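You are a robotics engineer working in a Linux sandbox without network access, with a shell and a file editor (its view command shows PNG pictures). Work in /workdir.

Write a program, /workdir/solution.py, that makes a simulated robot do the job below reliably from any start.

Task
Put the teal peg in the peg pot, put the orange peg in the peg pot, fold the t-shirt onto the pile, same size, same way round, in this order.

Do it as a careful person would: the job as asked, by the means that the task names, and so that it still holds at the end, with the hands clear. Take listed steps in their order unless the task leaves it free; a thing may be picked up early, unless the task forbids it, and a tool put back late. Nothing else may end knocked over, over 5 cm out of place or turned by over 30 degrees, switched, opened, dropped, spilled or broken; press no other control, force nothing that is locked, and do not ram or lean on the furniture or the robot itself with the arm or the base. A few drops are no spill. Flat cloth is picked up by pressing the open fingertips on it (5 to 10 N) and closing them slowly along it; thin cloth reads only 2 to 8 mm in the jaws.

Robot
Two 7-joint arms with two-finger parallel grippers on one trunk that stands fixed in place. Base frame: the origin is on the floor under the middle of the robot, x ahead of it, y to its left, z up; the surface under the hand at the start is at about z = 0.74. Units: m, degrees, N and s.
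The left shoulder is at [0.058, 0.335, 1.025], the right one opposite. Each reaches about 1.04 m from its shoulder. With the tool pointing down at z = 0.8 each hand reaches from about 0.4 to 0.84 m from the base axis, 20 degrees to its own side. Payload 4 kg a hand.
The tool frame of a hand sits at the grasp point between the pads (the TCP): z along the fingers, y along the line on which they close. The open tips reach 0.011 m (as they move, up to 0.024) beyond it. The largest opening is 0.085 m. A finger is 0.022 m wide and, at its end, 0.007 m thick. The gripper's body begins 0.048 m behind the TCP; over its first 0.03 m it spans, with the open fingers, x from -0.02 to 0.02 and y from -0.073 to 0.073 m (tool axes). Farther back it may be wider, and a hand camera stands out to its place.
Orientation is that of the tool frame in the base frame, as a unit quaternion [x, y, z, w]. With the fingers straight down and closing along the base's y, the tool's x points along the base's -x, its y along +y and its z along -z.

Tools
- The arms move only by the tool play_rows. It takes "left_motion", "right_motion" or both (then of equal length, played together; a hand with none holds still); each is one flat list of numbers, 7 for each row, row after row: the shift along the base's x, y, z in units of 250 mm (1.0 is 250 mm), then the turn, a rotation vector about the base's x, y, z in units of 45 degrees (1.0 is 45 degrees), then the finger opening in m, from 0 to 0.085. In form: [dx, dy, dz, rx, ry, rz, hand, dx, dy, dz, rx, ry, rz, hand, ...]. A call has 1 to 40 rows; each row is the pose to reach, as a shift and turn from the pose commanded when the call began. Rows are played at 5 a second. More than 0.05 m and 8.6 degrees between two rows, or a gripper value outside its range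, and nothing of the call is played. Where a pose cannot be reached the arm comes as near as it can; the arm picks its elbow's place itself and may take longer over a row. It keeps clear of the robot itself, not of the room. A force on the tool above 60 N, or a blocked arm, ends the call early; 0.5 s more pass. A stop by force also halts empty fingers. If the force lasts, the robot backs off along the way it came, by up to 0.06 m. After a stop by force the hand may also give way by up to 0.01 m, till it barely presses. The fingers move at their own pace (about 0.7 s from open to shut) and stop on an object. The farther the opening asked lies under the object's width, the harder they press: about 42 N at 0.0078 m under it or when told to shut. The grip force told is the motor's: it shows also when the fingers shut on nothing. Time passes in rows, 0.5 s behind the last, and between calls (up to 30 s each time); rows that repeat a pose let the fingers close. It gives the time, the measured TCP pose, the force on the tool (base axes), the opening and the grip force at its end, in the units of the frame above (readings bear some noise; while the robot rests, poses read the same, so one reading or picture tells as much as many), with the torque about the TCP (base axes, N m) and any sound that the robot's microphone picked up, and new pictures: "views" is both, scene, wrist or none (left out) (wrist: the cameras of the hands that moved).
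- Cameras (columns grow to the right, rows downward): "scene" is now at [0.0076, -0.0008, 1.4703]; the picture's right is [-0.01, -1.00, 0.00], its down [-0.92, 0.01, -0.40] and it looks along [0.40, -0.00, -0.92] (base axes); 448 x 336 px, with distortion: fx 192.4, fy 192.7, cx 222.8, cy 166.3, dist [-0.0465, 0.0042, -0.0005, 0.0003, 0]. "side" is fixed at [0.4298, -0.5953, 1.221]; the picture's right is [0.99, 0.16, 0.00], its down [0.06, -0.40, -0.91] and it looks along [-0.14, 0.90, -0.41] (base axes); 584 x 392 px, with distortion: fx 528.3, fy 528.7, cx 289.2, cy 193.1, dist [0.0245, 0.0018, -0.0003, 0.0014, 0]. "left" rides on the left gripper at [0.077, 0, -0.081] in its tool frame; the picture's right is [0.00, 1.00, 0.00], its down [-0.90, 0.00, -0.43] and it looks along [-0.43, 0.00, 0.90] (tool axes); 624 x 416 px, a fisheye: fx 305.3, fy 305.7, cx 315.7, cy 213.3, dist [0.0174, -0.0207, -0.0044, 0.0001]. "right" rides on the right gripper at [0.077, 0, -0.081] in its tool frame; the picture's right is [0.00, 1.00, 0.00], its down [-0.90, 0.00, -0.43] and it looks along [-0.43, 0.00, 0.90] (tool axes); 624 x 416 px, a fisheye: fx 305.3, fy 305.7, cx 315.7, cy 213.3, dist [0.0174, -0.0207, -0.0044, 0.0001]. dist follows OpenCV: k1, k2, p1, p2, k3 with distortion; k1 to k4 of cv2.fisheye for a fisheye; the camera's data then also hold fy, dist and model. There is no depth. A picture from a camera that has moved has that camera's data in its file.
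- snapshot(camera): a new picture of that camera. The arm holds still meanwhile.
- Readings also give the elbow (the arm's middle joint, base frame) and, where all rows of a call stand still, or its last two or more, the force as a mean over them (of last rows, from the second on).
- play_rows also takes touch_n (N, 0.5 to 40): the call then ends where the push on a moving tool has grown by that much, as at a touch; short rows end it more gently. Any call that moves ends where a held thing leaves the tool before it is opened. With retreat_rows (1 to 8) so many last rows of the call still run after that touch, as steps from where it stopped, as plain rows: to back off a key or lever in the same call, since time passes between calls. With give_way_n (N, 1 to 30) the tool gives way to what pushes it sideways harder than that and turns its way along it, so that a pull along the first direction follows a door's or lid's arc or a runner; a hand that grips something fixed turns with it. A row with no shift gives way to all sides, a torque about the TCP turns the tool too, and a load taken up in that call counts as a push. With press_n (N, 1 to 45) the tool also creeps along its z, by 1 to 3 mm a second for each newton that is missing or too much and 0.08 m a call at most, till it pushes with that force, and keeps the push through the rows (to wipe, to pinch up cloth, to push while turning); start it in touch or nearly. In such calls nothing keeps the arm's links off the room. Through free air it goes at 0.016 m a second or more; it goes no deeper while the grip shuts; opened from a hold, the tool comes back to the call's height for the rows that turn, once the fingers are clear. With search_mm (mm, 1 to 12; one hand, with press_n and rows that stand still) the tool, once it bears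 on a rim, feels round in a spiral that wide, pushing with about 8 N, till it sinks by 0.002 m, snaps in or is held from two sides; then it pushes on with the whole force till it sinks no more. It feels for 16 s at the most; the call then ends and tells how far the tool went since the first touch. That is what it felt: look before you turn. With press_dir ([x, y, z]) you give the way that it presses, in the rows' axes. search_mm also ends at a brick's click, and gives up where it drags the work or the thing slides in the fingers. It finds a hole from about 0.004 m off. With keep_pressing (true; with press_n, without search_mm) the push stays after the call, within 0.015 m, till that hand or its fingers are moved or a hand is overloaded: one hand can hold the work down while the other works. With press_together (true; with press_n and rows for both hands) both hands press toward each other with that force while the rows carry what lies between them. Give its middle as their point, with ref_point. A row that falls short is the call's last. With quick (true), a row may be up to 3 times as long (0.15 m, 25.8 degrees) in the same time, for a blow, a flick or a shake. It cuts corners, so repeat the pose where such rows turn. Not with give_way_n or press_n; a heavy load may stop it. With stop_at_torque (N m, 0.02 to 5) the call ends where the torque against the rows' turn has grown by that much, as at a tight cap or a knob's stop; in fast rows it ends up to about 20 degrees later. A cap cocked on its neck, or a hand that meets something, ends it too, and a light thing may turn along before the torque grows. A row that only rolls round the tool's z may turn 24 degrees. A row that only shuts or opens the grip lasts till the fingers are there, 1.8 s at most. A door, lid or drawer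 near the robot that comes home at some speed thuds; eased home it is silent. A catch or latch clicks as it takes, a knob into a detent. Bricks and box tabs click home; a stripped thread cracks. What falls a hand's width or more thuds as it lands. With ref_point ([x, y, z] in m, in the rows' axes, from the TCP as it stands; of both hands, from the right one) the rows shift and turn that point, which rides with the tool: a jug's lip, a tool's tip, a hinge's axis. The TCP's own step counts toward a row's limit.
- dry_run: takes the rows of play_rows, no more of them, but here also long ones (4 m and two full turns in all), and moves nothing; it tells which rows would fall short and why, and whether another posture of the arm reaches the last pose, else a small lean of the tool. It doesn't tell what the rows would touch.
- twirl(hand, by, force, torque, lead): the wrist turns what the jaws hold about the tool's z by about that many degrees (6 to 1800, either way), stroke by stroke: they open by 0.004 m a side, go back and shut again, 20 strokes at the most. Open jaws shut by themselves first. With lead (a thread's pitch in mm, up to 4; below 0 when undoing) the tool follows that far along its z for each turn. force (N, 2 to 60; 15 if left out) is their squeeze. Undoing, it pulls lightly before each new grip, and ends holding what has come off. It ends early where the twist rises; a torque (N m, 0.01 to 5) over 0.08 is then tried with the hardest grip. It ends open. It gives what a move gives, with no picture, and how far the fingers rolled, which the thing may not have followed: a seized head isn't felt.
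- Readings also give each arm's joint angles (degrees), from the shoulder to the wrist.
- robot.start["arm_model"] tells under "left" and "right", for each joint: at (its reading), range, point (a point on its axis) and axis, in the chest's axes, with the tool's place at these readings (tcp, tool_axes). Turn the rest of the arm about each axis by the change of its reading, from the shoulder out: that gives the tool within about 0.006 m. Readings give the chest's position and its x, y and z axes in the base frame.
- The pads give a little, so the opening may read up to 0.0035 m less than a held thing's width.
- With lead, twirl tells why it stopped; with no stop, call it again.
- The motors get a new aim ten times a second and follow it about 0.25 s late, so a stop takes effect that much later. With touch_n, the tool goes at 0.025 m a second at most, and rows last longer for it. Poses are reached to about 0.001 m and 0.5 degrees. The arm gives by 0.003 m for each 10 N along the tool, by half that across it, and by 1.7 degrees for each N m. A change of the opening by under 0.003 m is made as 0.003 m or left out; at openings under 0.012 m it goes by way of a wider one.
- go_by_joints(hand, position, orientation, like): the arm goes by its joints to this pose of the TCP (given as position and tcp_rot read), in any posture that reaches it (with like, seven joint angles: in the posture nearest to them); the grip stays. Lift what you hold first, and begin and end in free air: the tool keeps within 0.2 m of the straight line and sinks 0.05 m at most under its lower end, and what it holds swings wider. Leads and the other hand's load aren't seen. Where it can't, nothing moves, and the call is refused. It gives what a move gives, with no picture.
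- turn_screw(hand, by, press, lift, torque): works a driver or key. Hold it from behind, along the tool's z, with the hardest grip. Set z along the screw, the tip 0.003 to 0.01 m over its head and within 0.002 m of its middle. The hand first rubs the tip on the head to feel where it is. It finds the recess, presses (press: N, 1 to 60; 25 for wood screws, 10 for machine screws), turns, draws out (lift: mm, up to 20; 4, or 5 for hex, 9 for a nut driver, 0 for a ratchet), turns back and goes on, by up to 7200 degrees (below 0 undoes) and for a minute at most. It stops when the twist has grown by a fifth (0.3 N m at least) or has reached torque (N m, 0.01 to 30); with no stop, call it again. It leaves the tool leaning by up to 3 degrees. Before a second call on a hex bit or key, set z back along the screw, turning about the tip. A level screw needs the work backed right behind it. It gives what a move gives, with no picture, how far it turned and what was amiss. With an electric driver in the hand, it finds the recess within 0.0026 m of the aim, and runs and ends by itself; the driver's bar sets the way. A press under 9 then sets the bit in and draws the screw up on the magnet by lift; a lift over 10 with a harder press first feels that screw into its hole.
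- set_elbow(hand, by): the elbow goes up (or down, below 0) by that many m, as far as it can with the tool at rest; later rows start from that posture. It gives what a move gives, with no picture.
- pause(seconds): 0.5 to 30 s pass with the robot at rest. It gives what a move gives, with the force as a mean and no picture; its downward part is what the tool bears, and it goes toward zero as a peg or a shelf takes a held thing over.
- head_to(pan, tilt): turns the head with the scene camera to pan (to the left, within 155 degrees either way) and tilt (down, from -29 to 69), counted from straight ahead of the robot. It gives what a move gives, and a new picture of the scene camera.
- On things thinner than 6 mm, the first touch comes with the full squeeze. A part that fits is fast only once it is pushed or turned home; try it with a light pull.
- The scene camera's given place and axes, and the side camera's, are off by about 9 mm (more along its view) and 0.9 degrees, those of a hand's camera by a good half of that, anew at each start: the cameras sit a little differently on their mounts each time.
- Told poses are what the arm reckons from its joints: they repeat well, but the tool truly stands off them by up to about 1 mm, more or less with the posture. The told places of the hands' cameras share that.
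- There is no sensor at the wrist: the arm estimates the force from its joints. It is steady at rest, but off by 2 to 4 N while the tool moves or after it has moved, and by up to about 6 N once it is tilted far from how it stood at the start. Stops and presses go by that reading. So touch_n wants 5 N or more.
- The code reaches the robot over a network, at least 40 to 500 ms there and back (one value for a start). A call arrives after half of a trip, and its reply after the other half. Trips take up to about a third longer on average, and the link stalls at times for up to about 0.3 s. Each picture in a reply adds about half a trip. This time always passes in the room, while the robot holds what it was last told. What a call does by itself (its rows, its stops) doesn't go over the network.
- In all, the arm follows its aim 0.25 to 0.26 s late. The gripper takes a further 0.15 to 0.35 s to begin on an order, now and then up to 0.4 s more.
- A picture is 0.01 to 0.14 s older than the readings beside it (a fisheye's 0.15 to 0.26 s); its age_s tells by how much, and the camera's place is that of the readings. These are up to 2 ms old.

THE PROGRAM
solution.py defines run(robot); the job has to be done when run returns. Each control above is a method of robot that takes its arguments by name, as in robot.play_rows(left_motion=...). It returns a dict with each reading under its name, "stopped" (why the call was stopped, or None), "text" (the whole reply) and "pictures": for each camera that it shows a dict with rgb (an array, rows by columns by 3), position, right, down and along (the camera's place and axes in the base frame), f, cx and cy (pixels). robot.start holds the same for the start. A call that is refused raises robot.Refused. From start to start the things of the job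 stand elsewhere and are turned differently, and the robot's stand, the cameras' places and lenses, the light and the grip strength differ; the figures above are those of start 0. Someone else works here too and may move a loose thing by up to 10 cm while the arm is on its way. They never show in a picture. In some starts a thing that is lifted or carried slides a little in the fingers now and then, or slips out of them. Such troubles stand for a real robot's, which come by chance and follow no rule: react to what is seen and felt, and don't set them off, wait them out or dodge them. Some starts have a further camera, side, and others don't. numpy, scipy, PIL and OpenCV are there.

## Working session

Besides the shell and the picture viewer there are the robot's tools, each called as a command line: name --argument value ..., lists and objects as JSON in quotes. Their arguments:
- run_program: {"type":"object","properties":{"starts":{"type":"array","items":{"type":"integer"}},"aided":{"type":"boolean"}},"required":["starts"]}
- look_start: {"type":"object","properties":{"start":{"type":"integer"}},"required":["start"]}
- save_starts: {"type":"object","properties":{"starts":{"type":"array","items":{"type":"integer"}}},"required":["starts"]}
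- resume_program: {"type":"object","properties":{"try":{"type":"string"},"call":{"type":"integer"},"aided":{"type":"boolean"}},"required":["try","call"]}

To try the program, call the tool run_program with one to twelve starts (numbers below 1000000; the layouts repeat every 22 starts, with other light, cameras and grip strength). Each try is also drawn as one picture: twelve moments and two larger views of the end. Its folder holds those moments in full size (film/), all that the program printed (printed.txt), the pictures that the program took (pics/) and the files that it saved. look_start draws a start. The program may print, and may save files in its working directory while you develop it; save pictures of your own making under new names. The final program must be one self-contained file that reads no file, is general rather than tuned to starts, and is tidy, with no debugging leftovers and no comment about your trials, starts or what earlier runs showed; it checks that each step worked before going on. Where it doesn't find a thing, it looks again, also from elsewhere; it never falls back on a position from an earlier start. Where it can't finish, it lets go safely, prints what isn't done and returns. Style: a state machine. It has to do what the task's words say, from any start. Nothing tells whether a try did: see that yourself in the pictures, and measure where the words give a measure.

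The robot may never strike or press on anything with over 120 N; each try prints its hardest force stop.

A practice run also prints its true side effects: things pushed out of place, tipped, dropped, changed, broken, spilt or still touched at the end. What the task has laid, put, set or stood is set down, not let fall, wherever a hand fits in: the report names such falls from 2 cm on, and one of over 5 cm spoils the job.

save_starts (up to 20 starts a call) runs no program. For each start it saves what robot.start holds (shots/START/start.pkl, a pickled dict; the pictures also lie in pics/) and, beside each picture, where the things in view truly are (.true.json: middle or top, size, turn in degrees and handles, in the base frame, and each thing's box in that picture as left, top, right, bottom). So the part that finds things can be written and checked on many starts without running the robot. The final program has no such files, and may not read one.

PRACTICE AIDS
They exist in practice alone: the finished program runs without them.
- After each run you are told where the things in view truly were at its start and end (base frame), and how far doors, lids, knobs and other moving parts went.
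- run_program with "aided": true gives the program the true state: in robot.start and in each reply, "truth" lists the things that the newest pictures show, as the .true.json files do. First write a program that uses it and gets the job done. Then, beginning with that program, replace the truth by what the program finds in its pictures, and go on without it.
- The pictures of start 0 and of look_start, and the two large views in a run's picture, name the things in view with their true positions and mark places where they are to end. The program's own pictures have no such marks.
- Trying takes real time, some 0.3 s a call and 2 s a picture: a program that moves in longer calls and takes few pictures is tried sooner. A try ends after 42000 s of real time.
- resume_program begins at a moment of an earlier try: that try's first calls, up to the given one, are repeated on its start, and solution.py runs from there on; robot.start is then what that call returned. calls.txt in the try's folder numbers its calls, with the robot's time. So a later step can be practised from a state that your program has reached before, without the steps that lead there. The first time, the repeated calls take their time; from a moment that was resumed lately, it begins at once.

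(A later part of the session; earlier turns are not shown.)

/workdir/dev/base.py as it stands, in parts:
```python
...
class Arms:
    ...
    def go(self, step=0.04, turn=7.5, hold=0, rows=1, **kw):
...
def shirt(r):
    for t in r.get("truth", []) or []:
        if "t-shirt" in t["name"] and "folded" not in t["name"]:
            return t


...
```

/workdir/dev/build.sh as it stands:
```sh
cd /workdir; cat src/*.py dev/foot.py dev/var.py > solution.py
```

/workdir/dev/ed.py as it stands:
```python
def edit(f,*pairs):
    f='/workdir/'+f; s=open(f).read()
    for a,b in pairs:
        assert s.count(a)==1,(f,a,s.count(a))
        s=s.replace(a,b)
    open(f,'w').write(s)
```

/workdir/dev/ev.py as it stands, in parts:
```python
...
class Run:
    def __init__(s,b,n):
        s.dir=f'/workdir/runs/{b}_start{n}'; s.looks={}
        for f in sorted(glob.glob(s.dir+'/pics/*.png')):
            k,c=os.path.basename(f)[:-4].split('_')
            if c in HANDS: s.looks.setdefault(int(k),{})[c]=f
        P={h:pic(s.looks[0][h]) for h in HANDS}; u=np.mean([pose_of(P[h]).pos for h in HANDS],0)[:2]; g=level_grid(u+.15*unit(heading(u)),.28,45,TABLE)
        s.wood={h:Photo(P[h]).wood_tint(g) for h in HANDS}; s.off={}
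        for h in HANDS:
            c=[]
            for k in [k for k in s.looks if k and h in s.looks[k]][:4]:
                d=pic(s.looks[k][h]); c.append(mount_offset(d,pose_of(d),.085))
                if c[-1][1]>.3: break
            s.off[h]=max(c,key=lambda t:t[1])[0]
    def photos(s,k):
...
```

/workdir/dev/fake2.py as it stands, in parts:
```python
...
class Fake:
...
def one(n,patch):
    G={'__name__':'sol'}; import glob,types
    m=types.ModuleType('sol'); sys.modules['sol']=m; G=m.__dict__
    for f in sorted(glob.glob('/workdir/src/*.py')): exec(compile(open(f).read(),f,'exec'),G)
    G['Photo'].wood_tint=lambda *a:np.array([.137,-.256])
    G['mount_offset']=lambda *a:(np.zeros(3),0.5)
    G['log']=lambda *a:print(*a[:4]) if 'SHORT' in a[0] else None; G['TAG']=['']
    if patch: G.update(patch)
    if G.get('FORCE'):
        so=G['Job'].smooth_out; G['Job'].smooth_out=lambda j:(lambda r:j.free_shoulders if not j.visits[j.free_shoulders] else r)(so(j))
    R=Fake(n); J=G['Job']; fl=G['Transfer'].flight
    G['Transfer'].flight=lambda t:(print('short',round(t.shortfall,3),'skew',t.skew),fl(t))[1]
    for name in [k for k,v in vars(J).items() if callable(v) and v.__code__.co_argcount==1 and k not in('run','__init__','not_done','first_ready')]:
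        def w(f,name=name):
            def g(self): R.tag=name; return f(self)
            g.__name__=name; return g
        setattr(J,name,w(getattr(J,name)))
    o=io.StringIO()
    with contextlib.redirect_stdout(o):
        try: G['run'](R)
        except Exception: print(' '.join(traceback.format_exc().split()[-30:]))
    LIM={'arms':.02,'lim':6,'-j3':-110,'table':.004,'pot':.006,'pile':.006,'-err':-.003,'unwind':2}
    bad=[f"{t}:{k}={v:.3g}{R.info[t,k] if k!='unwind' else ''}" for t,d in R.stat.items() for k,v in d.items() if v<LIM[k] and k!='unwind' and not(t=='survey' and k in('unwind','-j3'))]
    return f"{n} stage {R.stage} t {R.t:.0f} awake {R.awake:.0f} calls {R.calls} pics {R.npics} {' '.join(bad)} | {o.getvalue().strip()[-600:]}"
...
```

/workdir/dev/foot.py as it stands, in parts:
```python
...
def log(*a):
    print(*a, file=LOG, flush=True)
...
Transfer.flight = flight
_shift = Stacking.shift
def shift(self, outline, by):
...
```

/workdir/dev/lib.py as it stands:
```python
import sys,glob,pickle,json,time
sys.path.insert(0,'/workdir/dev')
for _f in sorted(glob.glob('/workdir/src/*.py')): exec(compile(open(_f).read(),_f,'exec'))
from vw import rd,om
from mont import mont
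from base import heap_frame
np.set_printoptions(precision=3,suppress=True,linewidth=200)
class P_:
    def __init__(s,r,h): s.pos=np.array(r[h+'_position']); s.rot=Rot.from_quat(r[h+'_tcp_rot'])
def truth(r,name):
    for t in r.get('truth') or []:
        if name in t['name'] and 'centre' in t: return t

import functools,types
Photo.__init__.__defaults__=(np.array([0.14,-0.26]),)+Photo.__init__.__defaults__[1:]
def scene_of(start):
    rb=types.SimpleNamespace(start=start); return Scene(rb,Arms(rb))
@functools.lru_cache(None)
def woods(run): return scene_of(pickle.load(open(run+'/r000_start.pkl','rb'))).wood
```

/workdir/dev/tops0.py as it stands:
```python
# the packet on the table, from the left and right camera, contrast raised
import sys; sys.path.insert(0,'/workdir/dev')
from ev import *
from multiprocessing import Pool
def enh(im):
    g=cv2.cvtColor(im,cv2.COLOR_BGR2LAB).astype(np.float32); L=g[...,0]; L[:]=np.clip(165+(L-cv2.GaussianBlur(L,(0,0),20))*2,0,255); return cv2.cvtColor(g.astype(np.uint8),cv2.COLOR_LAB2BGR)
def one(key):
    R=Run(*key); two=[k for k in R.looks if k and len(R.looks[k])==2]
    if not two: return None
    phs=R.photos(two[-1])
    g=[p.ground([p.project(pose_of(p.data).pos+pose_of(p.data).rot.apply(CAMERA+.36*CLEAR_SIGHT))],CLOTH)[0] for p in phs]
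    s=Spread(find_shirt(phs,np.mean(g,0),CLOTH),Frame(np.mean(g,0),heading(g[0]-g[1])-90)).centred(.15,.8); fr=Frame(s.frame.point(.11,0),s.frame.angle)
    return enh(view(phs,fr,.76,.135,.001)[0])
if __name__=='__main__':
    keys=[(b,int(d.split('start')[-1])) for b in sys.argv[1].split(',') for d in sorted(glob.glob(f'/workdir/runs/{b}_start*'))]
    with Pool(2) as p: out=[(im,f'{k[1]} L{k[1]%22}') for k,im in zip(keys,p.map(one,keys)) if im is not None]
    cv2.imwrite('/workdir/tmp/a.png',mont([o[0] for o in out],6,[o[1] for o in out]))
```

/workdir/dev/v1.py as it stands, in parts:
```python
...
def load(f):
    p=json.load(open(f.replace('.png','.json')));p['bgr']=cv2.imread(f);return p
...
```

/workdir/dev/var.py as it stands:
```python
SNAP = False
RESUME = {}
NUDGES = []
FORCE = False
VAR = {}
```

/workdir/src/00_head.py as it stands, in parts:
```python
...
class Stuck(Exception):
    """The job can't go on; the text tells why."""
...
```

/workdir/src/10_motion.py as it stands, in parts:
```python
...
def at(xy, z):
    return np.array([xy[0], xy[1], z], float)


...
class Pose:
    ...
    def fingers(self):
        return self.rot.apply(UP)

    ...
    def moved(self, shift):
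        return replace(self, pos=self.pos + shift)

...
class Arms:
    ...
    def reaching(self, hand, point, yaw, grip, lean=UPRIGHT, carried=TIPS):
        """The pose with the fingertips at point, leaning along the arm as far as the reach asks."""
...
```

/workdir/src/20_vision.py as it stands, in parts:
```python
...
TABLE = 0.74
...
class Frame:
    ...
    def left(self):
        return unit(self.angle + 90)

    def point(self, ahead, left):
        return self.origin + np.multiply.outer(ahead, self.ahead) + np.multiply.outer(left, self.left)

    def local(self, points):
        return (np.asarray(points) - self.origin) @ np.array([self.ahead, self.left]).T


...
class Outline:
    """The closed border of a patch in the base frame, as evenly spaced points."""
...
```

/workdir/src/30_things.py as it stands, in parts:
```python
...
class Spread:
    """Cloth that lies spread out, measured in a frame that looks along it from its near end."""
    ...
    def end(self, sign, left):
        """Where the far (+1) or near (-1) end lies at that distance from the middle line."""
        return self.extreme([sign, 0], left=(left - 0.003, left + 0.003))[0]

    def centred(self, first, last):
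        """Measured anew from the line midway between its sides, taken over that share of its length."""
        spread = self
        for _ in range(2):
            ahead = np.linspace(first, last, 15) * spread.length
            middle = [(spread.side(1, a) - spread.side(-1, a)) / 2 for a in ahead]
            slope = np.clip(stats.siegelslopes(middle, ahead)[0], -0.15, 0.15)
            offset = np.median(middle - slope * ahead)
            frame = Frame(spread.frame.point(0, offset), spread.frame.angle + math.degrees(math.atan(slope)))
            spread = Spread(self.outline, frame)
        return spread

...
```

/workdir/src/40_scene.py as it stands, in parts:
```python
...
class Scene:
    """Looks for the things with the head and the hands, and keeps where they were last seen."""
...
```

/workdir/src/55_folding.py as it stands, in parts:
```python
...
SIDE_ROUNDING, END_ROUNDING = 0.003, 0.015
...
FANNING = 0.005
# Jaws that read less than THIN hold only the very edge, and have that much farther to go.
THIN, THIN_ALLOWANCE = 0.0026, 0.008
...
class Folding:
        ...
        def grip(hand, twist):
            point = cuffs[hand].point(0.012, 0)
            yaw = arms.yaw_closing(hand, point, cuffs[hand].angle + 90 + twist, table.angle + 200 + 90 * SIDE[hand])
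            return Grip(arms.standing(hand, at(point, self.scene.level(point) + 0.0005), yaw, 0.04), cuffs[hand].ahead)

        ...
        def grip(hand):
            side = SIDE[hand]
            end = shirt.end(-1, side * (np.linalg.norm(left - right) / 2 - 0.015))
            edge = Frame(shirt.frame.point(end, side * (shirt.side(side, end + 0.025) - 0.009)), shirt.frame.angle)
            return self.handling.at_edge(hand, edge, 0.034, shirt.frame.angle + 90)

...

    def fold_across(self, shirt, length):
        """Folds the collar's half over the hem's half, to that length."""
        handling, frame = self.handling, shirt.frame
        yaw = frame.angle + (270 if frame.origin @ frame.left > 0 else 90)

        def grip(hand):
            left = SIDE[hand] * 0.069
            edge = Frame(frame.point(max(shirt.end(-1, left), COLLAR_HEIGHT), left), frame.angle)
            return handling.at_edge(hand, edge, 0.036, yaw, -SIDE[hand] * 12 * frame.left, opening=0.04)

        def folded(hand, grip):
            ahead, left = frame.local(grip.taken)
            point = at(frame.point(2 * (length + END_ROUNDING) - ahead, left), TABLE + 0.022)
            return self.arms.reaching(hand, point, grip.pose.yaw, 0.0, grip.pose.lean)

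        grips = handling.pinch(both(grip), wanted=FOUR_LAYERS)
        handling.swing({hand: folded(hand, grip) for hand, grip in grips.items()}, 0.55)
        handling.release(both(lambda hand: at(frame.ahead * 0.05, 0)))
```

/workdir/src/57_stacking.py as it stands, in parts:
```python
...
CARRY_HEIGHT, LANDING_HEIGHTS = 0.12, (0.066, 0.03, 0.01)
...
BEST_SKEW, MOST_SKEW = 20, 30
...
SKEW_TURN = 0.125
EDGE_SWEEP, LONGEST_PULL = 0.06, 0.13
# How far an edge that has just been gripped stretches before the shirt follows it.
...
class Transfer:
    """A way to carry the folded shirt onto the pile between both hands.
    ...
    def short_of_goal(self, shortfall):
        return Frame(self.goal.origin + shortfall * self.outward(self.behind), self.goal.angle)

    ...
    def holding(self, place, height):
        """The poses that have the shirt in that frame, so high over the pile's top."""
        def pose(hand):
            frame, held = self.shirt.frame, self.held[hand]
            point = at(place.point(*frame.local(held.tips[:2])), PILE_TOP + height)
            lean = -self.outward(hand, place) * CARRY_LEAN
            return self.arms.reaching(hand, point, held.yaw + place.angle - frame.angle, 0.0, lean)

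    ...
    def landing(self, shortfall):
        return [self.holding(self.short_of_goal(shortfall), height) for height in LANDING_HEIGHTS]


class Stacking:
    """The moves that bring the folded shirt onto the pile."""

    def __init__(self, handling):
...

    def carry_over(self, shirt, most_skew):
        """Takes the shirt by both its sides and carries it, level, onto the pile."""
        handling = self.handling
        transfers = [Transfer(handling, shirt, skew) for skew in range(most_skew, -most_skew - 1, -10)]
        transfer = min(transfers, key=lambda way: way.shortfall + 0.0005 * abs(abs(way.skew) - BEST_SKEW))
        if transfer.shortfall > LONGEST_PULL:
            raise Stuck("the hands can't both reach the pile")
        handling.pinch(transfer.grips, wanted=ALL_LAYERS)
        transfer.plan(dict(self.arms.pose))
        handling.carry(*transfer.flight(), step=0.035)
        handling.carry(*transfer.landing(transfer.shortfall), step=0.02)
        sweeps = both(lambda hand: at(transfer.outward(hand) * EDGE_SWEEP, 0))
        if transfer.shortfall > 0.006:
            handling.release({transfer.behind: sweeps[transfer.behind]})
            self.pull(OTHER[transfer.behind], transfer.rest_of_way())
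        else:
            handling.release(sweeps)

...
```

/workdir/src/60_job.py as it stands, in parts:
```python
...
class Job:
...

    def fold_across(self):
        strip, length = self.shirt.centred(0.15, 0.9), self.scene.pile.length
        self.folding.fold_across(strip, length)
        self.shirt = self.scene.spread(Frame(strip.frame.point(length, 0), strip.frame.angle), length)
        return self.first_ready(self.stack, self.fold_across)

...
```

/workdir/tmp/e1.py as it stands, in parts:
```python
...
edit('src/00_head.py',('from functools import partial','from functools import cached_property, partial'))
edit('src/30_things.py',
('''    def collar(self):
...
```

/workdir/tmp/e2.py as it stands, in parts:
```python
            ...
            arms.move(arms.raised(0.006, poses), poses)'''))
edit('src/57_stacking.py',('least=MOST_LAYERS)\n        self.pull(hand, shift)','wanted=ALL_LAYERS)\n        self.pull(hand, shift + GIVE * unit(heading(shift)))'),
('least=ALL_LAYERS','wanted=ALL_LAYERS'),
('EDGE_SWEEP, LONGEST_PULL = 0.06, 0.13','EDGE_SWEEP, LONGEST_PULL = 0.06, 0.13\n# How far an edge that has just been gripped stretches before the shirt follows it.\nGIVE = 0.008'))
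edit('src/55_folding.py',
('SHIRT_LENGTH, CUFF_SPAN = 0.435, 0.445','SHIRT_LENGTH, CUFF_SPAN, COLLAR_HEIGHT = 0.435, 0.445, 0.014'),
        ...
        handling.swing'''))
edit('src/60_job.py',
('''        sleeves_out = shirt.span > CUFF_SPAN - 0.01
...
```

View /workdir/tmp/b.png

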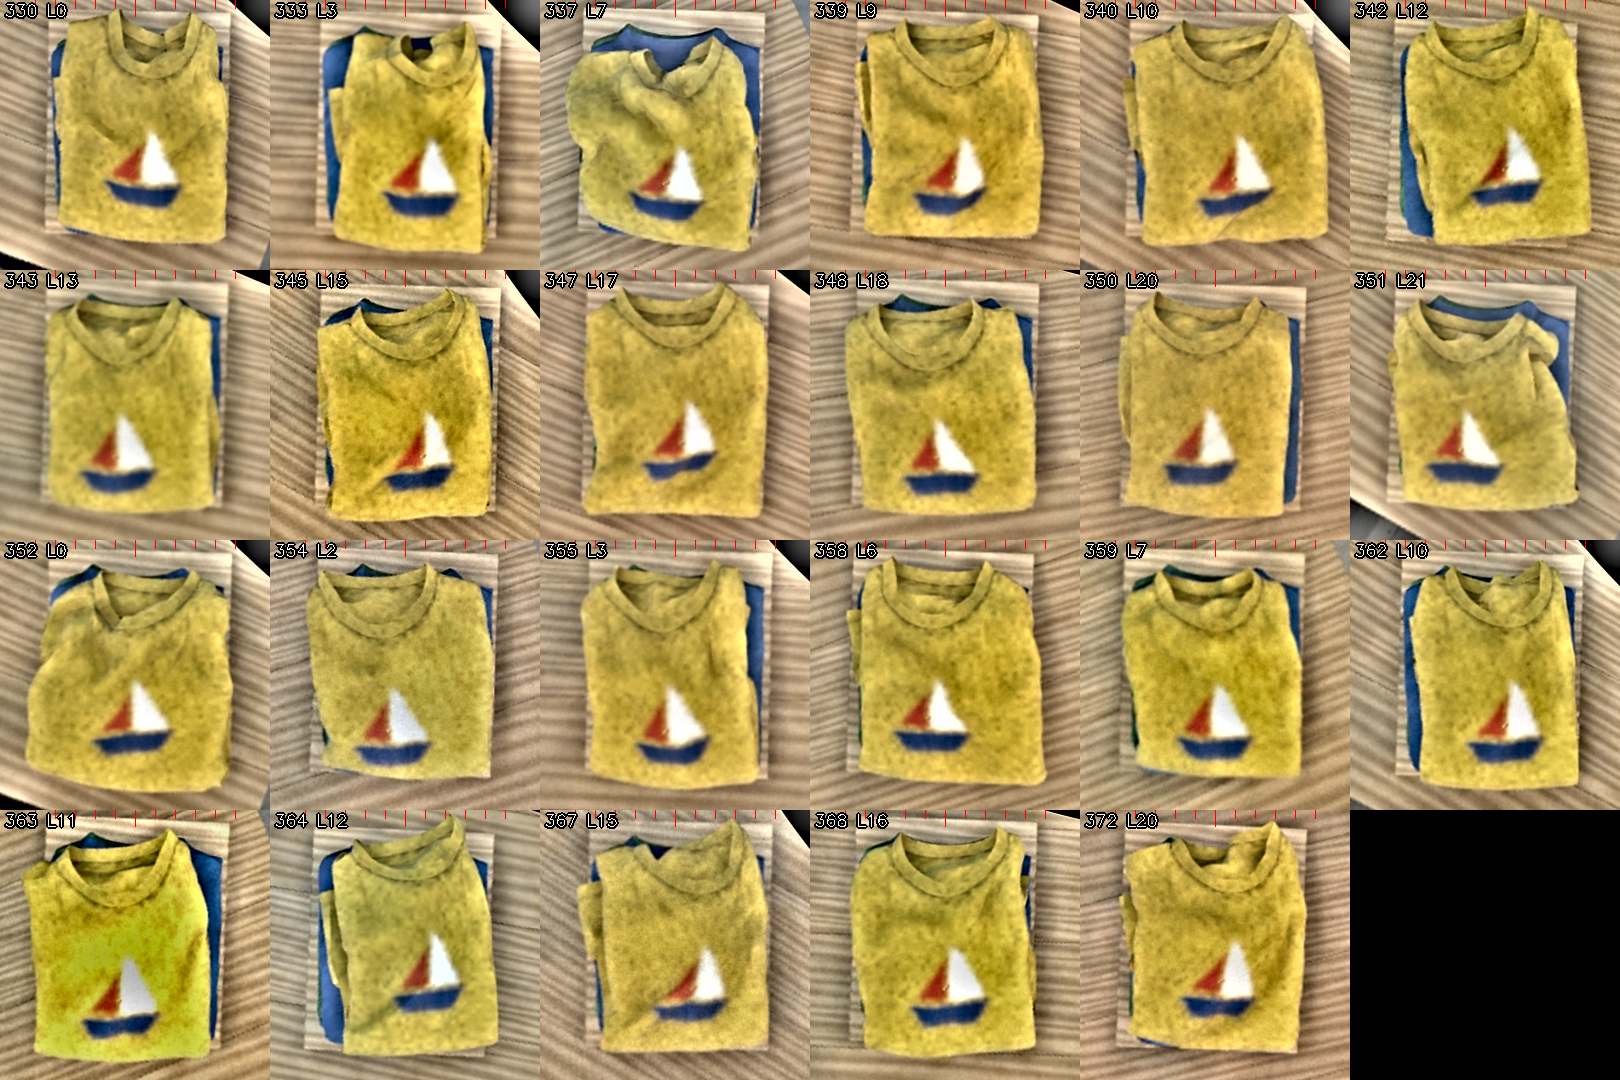

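View /workdir/tmp/a.png

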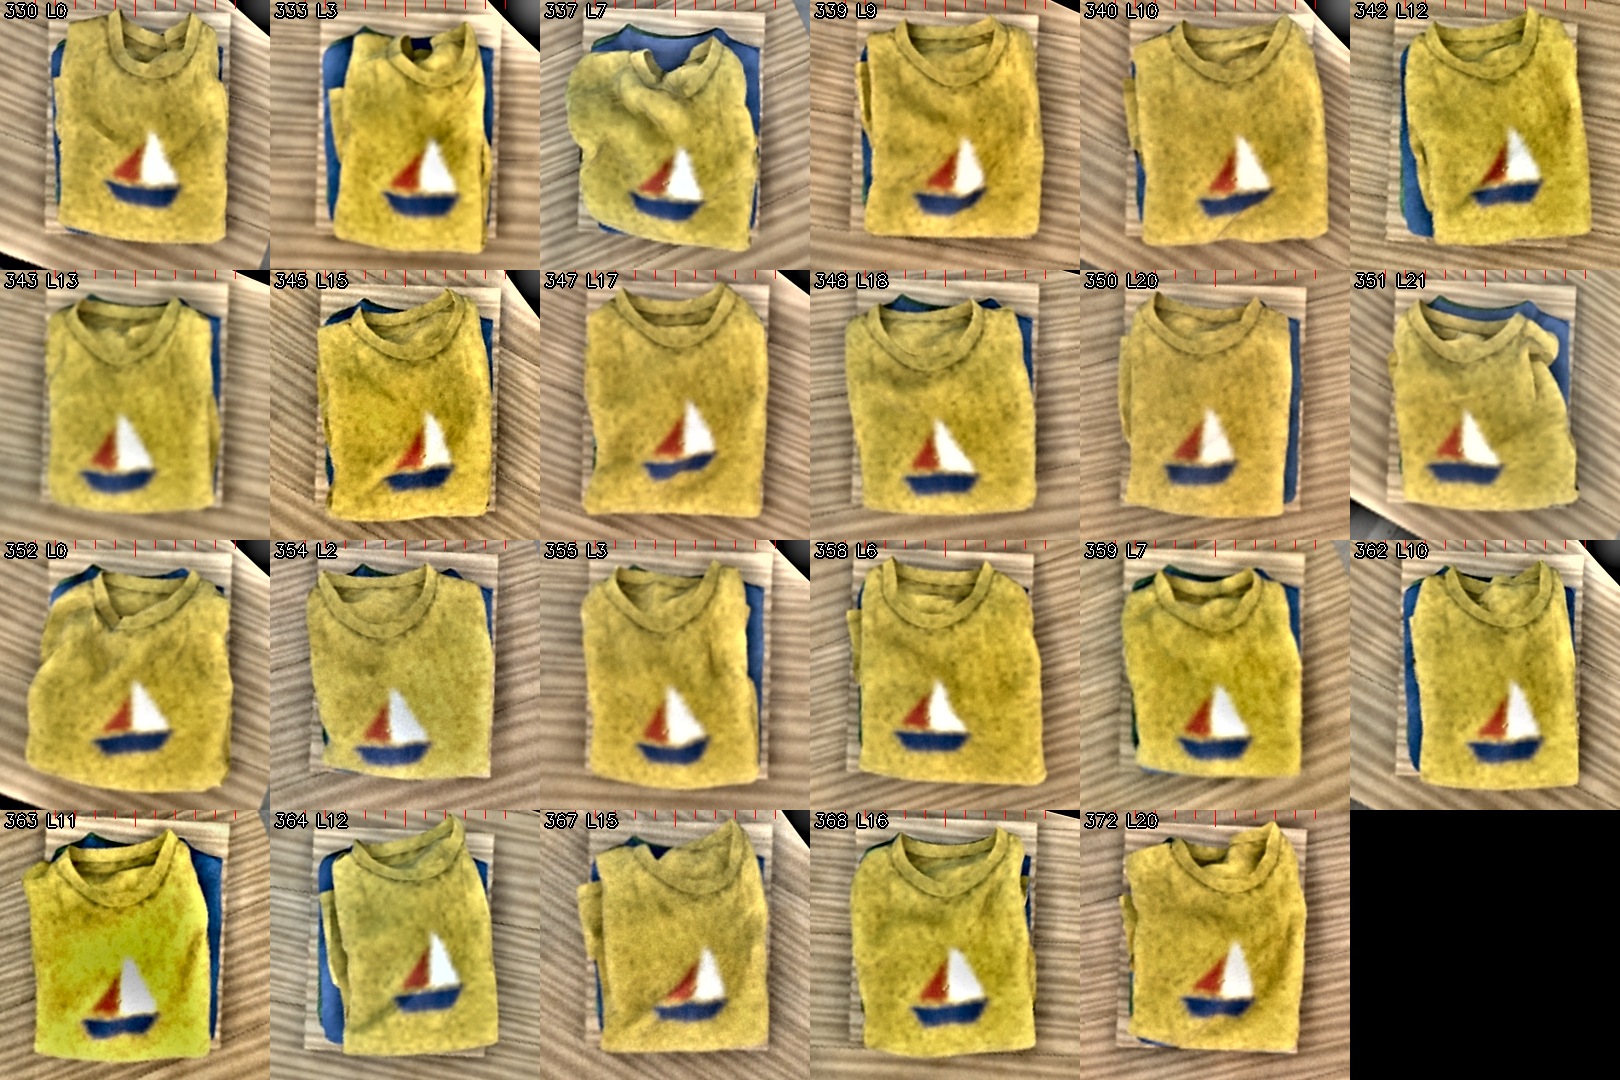

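```bash
cd /workdir; python - <<'E'
import sys; sys.path.insert(0,'dev')
from ed import edit
edit('dev/ev.py',("s.off[h]=max(c,key=lambda t:t[1])[0]","s.off[h]=max(c,key=lambda t:t[1])[0] if c else np.zeros(3)"),
("[k for k in s.looks if k and h in s.looks[k]][:4]","[k for k in s.looks if h in s.looks[k]][:6]"))
E
python dev/tops0.py 024,025 && cp tmp/a.png tmp/b.png && python dev/tops.py 024,025 && echo ok
```

```text
ok
```

View /workdir/tmp/b.png

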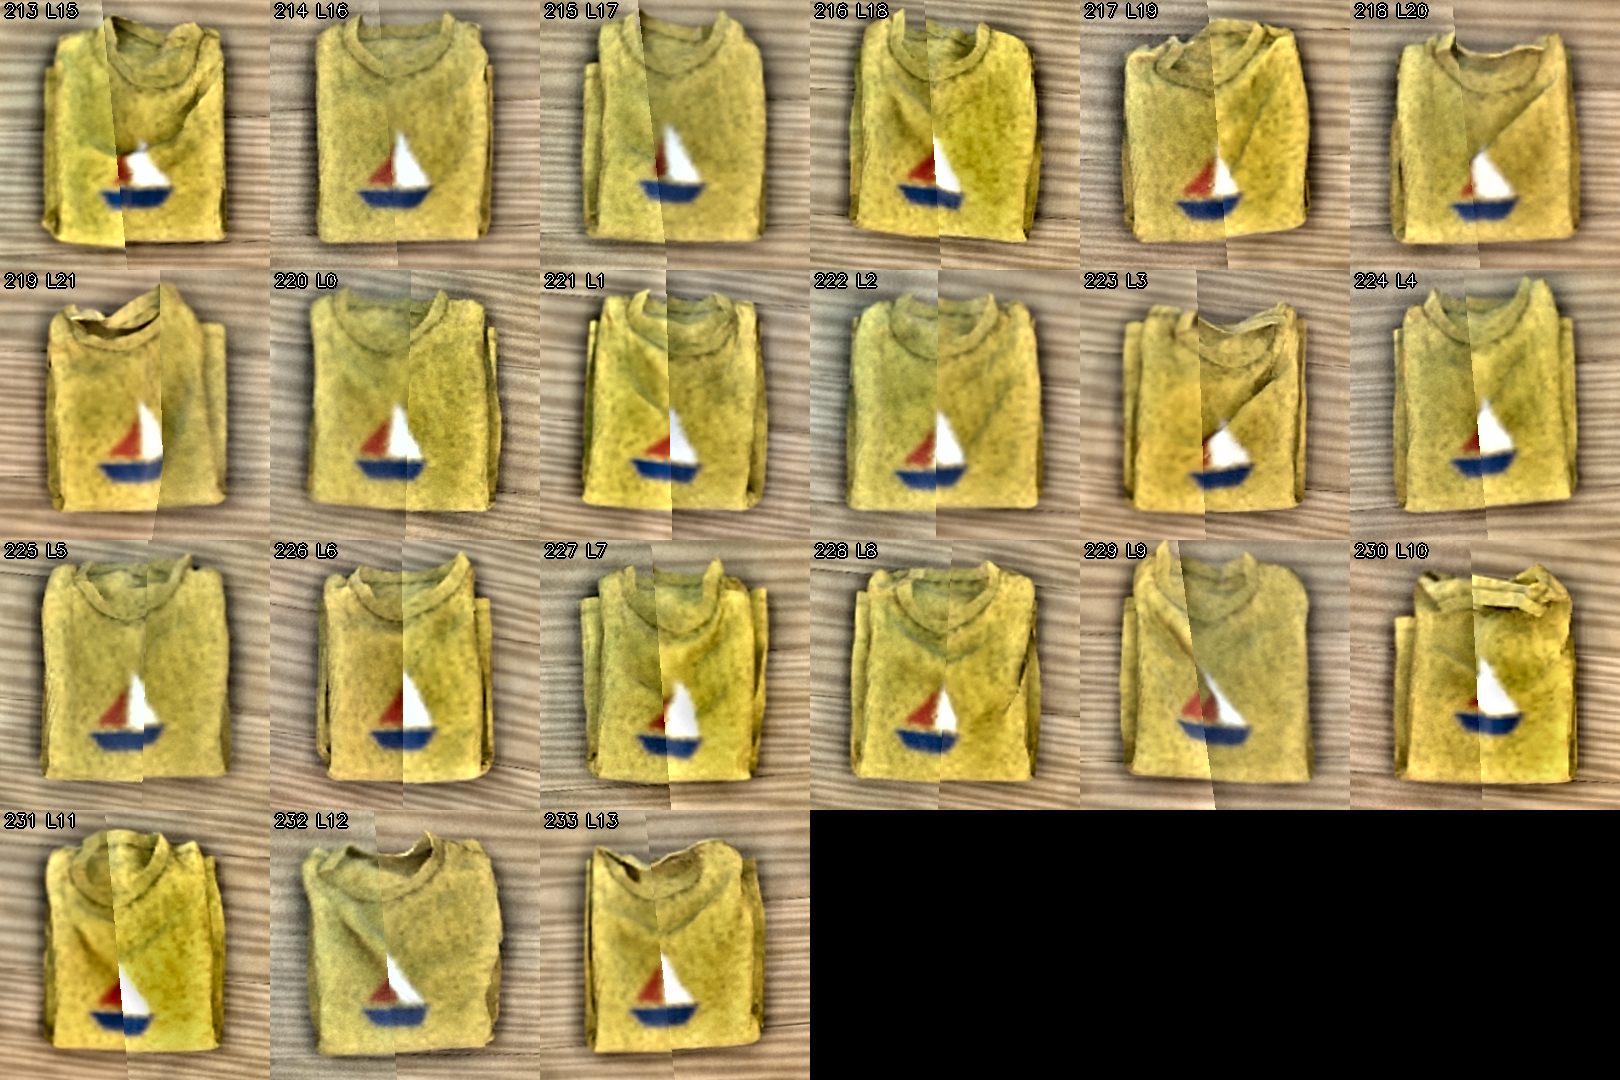

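View /workdir/tmp/a.png

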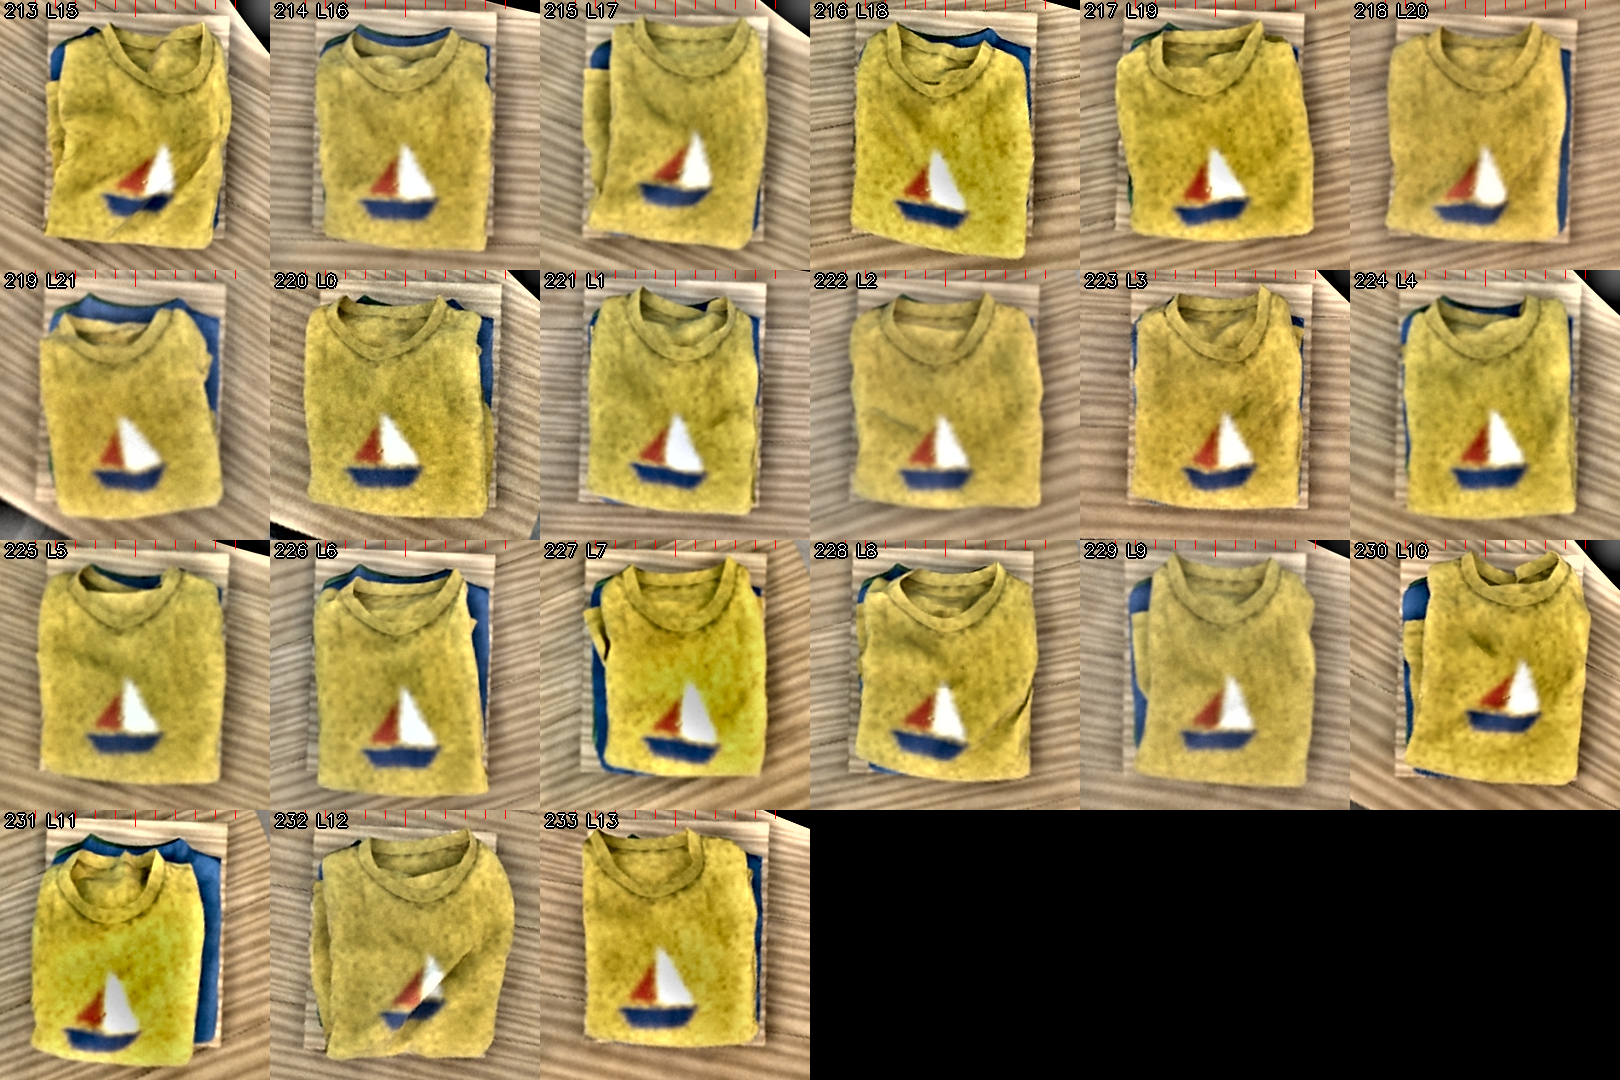

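```bash
cd /workdir; cat > dev/leans.py <<'E'
import sys; sys.path.insert(0,'/workdir/dev')
import fake2, numpy as np, types, glob, io, contextlib
from multiprocessing import Pool
def one(n):
    m=types.ModuleType('sol'); sys.modules['sol']=m; G=m.__dict__
    for f in sorted(glob.glob('/workdir/src/*.py')): exec(compile(open(f).read(),f,'exec'),G)
    G['Photo'].wood_tint=lambda *a:np.array([.137,-.256]); G['mount_offset']=lambda *a:(np.zeros(3),0.5)
    R=fake2.Fake(n); J=G['Job']; out={}
    for name in [k for k,v in vars(J).items() if callable(v) and v.__code__.co_argcount==1 and k not in('run','__init__','not_done','first_ready')]:
        def w(f,name=name):
            def g(self): R.tag=name; R.job=self; return f(self)
            g.__name__=name; return g
        setattr(J,name,w(getattr(J,name)))
    sw=G['Handling'].swing
    def swing(s,ends,h):
        fr=R.job.shirt.frame; loc=lambda p:[p.fingers[:2]@fr.ahead,p.fingers[:2]@fr.left]
        out[R.tag]={k:loc(s.arms.pose[k])+loc(e) for k,e in ends.items()}; return sw(s,ends,h)
    G['Handling'].swing=swing
    fl=G['Transfer'].flight
    def flight(t):
        fr=t.goal; e=t.landing(t.shortfall)[-1]; f0=t.shirt.frame
        out['stack']={k:[t.held[k].fingers[:2]@f0.ahead,t.held[k].fingers[:2]@f0.left,e[k].fingers[:2]@fr.ahead,e[k].fingers[:2]@fr.left] for k in e}; return fl(t)
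    G['Transfer'].flight=flight
    with contextlib.redirect_stdout(io.StringIO()): G['run'](R)
    return out
if __name__=='__main__':
    obs={0:[8,0,-6],1:[-3],2:[0,0],3:[-8,-3],4:[0],5:[0],6:[10,-5],7:[0,10],8:[0],9:[8,15],10:[12,10,20],11:[0,0],12:[5,15,12],13:[-5,-3],15:[3,20,12],16:[-8,0],17:[0,22],18:[0,0],19:[0],20:[8,8,0],21:[-15,-10]}
    with Pool(2) as p: O=dict(zip(obs,p.map(one,list(obs))))
    import pickle; pickle.dump((obs,O),open('/workdir/tmp/leans.pkl','wb'))
    f=lambda v:' '.join(f'{x:5.2f}' for x in v)
    for n,o in O.items(): print(f'{n:2d}','cross L',f(o['fold_across']['left']),'R',f(o['fold_across']['right']),'| stack L',f(o['stack']['left']),'R',f(o['stack']['right']),obs[n])
E
python dev/leans.py
```

```text
 0 cross L  0.00 -0.21  0.03 -0.22 R -0.00  0.21 -0.00  0.21 | stack L  0.13 -0.35  0.20 -0.54 R -0.13  0.35 -0.20  0.54 [8, 0, -6]
 1 cross L  0.00 -0.21  0.03 -0.22 R -0.00  0.21 -0.00  0.21 | stack L  0.13 -0.35  0.20 -0.54 R -0.13  0.35 -0.20  0.54 [-3]
 2 cross L -0.00 -0.21  0.06 -0.24 R  0.00  0.21  0.00  0.21 | stack L  0.13 -0.35  0.36 -0.65 R -0.13  0.35 -0.20  0.54 [0, 0]
 3 cross L  0.00 -0.21  0.16 -0.33 R -0.00  0.21 -0.00  0.21 | stack L  0.13 -0.35  0.23 -0.64 R -0.13  0.35 -0.20  0.54 [-8, -3]
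 4 cross L -0.00 -0.21  0.09 -0.26 R  0.00  0.21  0.00  0.21 | stack L  0.13 -0.35  0.20 -0.65 R -0.13  0.35 -0.11  0.45 [0]
 5 cross L -0.00 -0.21 -0.00 -0.21 R  0.00  0.21  0.00  0.21 | stack L  0.13 -0.35  0.20 -0.54 R -0.13  0.35 -0.20  0.54 [0]
 6 cross L -0.00 -0.21 -0.00 -0.21 R  0.00  0.21  0.00  0.21 | stack L  0.13 -0.35  0.20 -0.54 R -0.13  0.35 -0.20  0.54 [10, -5]
 7 cross L -0.00 -0.21  0.12 -0.28 R  0.00  0.21  0.00  0.21 | stack L  0.13 -0.35  0.50 -0.68 R -0.13  0.35 -0.20  0.54 [0, 10]
 8 cross L -0.00 -0.21  0.03 -0.22 R  0.00  0.21  0.00  0.21 | stack L  0.13 -0.35  0.26 -0.59 R -0.13  0.35 -0.20  0.54 [0]
 9 cross L  0.00 -0.21  0.29 -0.37 R -0.00  0.21  0.10  0.22 | stack L  0.16 -0.34  0.35 -0.84 R -0.06  0.38  0.14  0.34 [8, 15]
10 cross L -0.00 -0.21  0.21 -0.31 R  0.00  0.21  0.07  0.22 | stack L  0.13 -0.35  0.20 -0.70 R -0.13  0.35 -0.05  0.38 [12, 10, 20]
11 cross L -0.00 -0.21  0.14 -0.30 R  0.00  0.21  0.00  0.21 | stack L  0.19 -0.32  0.62 -0.71 R -0.19  0.32 -0.19  0.48 [0, 0]
12 cross L  0.00 -0.21  0.36 -0.37 R -0.00  0.21  0.23  0.26 | stack L  0.19 -0.32  0.51 -0.78 R  0.11  0.48  0.37  0.27 [5, 15, 12]
13 cross L -0.00 -0.21  0.22 -0.30 R  0.00  0.21  0.00  0.21 | stack L  0.13 -0.35  0.20 -0.54 R -0.13  0.35 -0.14  0.51 [-5, -3]
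15 cross L  0.00 -0.21  0.20 -0.34 R -0.00  0.21 -0.00  0.21 | stack L  0.13 -0.35  0.19 -0.92 R -0.13  0.35  0.09  0.19 [3, 20, 12]
16 cross L -0.00 -0.21  0.18 -0.30 R  0.00  0.21  0.00  0.21 | stack L  0.13 -0.35  0.29 -0.67 R -0.13  0.35 -0.08  0.49 [-8, 0]
17 cross L  0.00 -0.21  0.26 -0.35 R -0.00  0.21  0.10  0.22 | stack L  0.13 -0.35  0.28 -0.83 R -0.06  0.38  0.14  0.28 [0, 22]
18 cross L  0.00 -0.21  0.14 -0.30 R -0.00  0.21 -0.00  0.21 | stack L  0.13 -0.35  0.21 -0.56 R -0.13  0.35 -0.20  0.54 [0, 0]
19 cross L -0.00 -0.21  0.06 -0.24 R  0.00  0.21  0.00  0.21 | stack L  0.13 -0.35  0.31 -0.62 R -0.13  0.35 -0.20  0.54 [0]
20 cross L  0.00 -0.21  0.27 -0.33 R -0.00  0.21  0.13  0.24 | stack L  0.19 -0.32  0.65 -0.68 R -0.01  0.42  0.04  0.48 [8, 8, 0]
21 cross L  0.00 -0.21  0.14 -0.21 R -0.00  0.21  0.40  0.47 | stack L  0.13 -0.35  0.20 -0.54 R  0.28  0.49 -0.20  0.54 [-15, -10]
```

```bash
cd /workdir; python - <<'E'
import pickle,numpy as np
obs,O=pickle.load(open('tmp/leans.pkl','rb')); W=pickle.load(open('tmp/world.pkl','rb'))
X=[];y=[]
for n,o in O.items():
    c,s=o['fold_across'],o['stack']
    p=np.array(W[n]['pile'][0][:2])
    for v in obs[n]:
        X.append([c['left'][3]+c['right'][3], s['left'][3]+s['right'][3], s['left'][3]+s['right'][3]-s['left'][1]-s['right'][1], c['left'][2]-c['right'][2], np.linalg.norm(p-[.058,.335]), p[0]]); y.append(v)
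X=np.array(X); y=np.array(y,float); names='cross land dland fwd dist px'.split(); print(y.mean(),y.std())
for cols in ([0],[1],[2],[4],[5],[0,1],[0,2],[0,4],[0,5]):
    A=np.c_[np.ones(len(y)),X[:,cols]]; c=np.linalg.lstsq(A,y,rcond=None)[0]; print([names[j] for j in cols],c.round(1),(y-A@c).std().round(1))
E
```

```text
3.142857142857143 8.319716766502927
['cross'] [ -0.2 -52.7] 7.0
['land'] [ -2.2 -24. ] 6.3
['dland'] [ -2.1 -21.2] 6.5
['dist'] [-43.8  47. ] 6.8
['px'] [-14.9  32.1] 7.5
['cross', 'land'] [ -2.6 -24.1 -19. ] 6.1
['cross', 'dland'] [ -2.9 -30.7 -16.2] 6.1
['cross', 'dist'] [-32.8 -17.2  34.9] 6.8
['cross', 'px'] [-13.8 -45.7  25. ] 6.5
```

```bash
cd /workdir; python - <<'E'
import sys; sys.path.insert(0,'dev')
from ed import edit
edit('src/30_things.py',
('''    def centred(self, first, last):''','''    def beyond(self, ahead):
        """The part of it that lies farther than that from the near end."""
        kept = self.local[:, 0] > ahead
        return Spread(Outline(self.outline.points[kept], self.outline.hidden[kept]), self.frame)

    def centred(self, first, last):'''))
edit('src/55_folding.py',
('''# Jaws that read less''','''# How far several pinched layers stand out along the fingers before they bend.
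STIFF_LENGTH = 0.025
# Jaws that read less'''),
('''    def fold_across(self, shirt, length):
        """Folds the collar's half over the hem's half, to that length."""''','''    def fold_across(self, shirt, length, aside):
        """Folds the collar's half over the hem's half, to that length and with the collar so far to the left."""'''),
('''            point = at(frame.point(2 * (length + END_ROUNDING) - ahead, left), TABLE + 0.022)
            return self.arms.reaching(hand, point, grip.pose.yaw, 0.0, grip.pose.lean)
''','''            point = at(frame.point(2 * (length + END_ROUNDING) - ahead, left + aside), TABLE + 0.022)
            pose = self.arms.reaching(hand, point, grip.pose.yaw, 0.0, grip.pose.lean)
            sideways = (pose.fingers - grip.pose.fingers)[:2] @ frame.left
            return pose.moved(at(-STIFF_LENGTH * sideways * frame.left, 0))
'''))
edit('src/57_stacking.py',
('''EDGE_SWEEP, LONGEST_PULL''','''# How far the upper half creeps over the lower one for each hand that lies level as it lets go.
CREEP = 0.016
EDGE_SWEEP, LONGEST_PULL'''),
('''        return [self.holding(self.short_of_goal(shortfall), height) for height in LANDING_HEIGHTS]
''','''        return [self.holding(self.short_of_goal(shortfall), height) for height in LANDING_HEIGHTS]

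    def creep(self):
        """How far to the left the upper half will creep; it goes the way that the fingers point."""
        return CREEP * sum(pose.fingers[:2] @ self.goal.left for pose in self.landing(self.shortfall)[-1].values())
'''),
('''    def carry_over(self, shirt, most_skew):
        """Takes the shirt by both its sides and carries it, level, onto the pile."""
        handling = self.handling
        transfers = [Transfer(handling, shirt, skew) for skew in range(most_skew, -most_skew - 1, -10)]
        transfer = min(transfers, key=lambda way: way.shortfall + 0.0005 * abs(abs(way.skew) - BEST_SKEW))
        if transfer.shortfall > LONGEST_PULL:
            raise Stuck("the hands can't both reach the pile")
''','''    def best_transfer(self, shirt, most_skew=MOST_SKEW):
        transfers = [Transfer(self.handling, shirt, skew) for skew in range(most_skew, -most_skew - 1, -10)]
        transfer = min(transfers, key=lambda way: way.shortfall + 0.0005 * abs(abs(way.skew) - BEST_SKEW))
        if transfer.shortfall > LONGEST_PULL:
            raise Stuck("the hands can't both reach the pile")
        return transfer

    def carry_over(self, shirt, most_skew):
        """Takes the shirt by both its sides and carries it, level, onto the pile."""
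        handling, transfer = self.handling, self.best_transfer(shirt, most_skew)
'''))
edit('src/60_job.py',
('''    def fold_across(self):
        strip, length = self.shirt.centred(0.15, 0.9), self.scene.pile.length
        self.folding.fold_across(strip, length)
''','''    def fold_across(self):
        """Lays the upper half to a side by as much as it will creep back on the way to the pile."""
        strip, length = self.shirt.centred(0.15, 0.9), self.scene.pile.length
        self.folding.fold_across(strip, length, -self.stacking.best_transfer(strip.beyond(length)).creep())
'''))
edit('dev/fake2.py',("""    G['Transfer'].flight=lambda""","""    cr=G['Transfer'].creep; G['Transfer'].creep=lambda t:(print('creep',round(cr(t)*1e3,1),end=' '),cr(t))[1]
    G['Transfer'].flight=lambda"""))
s=open('dev/foot.py').read()
s=s.replace("_shift = Stacking.shift","""_creep = Transfer.creep
def creep(self):
    v = _creep(self); log('    CREEP', round(float(v), 4)); return v
Transfer.creep = creep
_calibrate = Scene.calibrate
def calibrate(self, hand):
    _calibrate(self, hand); log('    CAL', hand, np.round(self.offset[hand], 4).tolist(), round(float(self.clarity[hand]), 2))
Scene.calibrate = calibrate
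_shift = Stacking.shift""")
open('dev/foot.py','w').write(s)
E
cat src/*.py | awk 'length>120'; python dev/fake2.py "range(22)" | cut -c1-200
```

```text
0 stage 7 t 269 awake 83 calls 99 pics 26  | creep 0.0 short 0.0 skew 20
1 stage 7 t 265 awake 83 calls 98 pics 26  | creep 0.0 short 0.0 skew 20
2 stage 7 t 269 awake 83 calls 99 pics 26  | creep -1.7 short 0.0 skew 20
3 stage 7 t 275 awake 83 calls 100 pics 26 fold_left_side:-err=-0.158(c66 [ 0.52 -0.1   1.02] [ 0.53 -0.34  1.02]) fold_left_side:lim=0(c66 [  41   50   -7   37    8   90 -127] [  39   66  118  104  1
4 stage 7 t 270 awake 83 calls 98 pics 26  | creep -3.1 short 0.0 skew 20
5 stage 7 t 265 awake 82 calls 97 pics 26 put_teal_peg:pot=0.00461(c16 [0.55 0.27 0.77] [ 0.35 -0.52  1.06]) | creep 0.0 short 0.0 skew 20
6 stage 7 t 271 awake 83 calls 100 pics 26 put_orange_peg:lim=3.56(c22 [  38   33  -13  138   47   26 -171] [-38   6  -5  98   1  76   0]) | creep 0.0 short 0.0 skew 20
7 stage 7 t 270 awake 83 calls 99 pics 26  | creep -2.3 short 0.0 skew 20
8 stage 7 t 270 awake 83 calls 99 pics 26  | creep -1.2 short 0.0 skew 20
9 stage 7 t 274 awake 82 calls 99 pics 26  | creep -7.8 short 0.0 skew 20
10 stage 7 t 271 awake 84 calls 98 pics 26  | creep -5.1 short 0.0 skew 20
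11 stage 8 t 286 awake 89 calls 103 pics 26  | creep -3.6 short 0.044 skew 30
12 stage 8 t 284 awake 90 calls 100 pics 26  | creep -8.2 short 0.072 skew 30
13 stage 7 t 267 awake 83 calls 97 pics 26  | creep -0.4 short 0.0 skew 20
14 stage 0 t 75 awake 0 calls 32 pics 11  | Giving up: the right hand can't reach [0.82 0.35 0.74]
Not done: the t-shirt isn't folded neatly on the pile
15 stage 8 t 286 awake 89 calls 103 pics 26  | creep -11.7 short 0.02 skew 20
16 stage 7 t 267 awake 82 calls 97 pics 26  | creep -3.3 short 0.0 skew 20
17 stage 7 t 274 awake 82 calls 98 pics 26  | creep -9.0 short 0.0 skew 20
18 stage 7 t 275 awake 83 calls 99 pics 26  | creep -0.4 short 0.0 skew 20
19 stage 7 t 270 awake 83 calls 99 pics 26  | creep -1.3 short 0.0 skew 20
20 stage 7 t 272 awake 83 calls 98 pics 26  | creep -3.0 short 0.0 skew 30
21 stage 7 t 278 awake 83 calls 98 pics 26  | creep -0.1 short 0.0 skew 20
```

```bash
cd /workdir; sh dev/build.sh; rm -rf old/src_028; cp -r src old/src_028; python -c "import ast;ast.parse(open('solution.py').read())"
```

```text
(no output)
```

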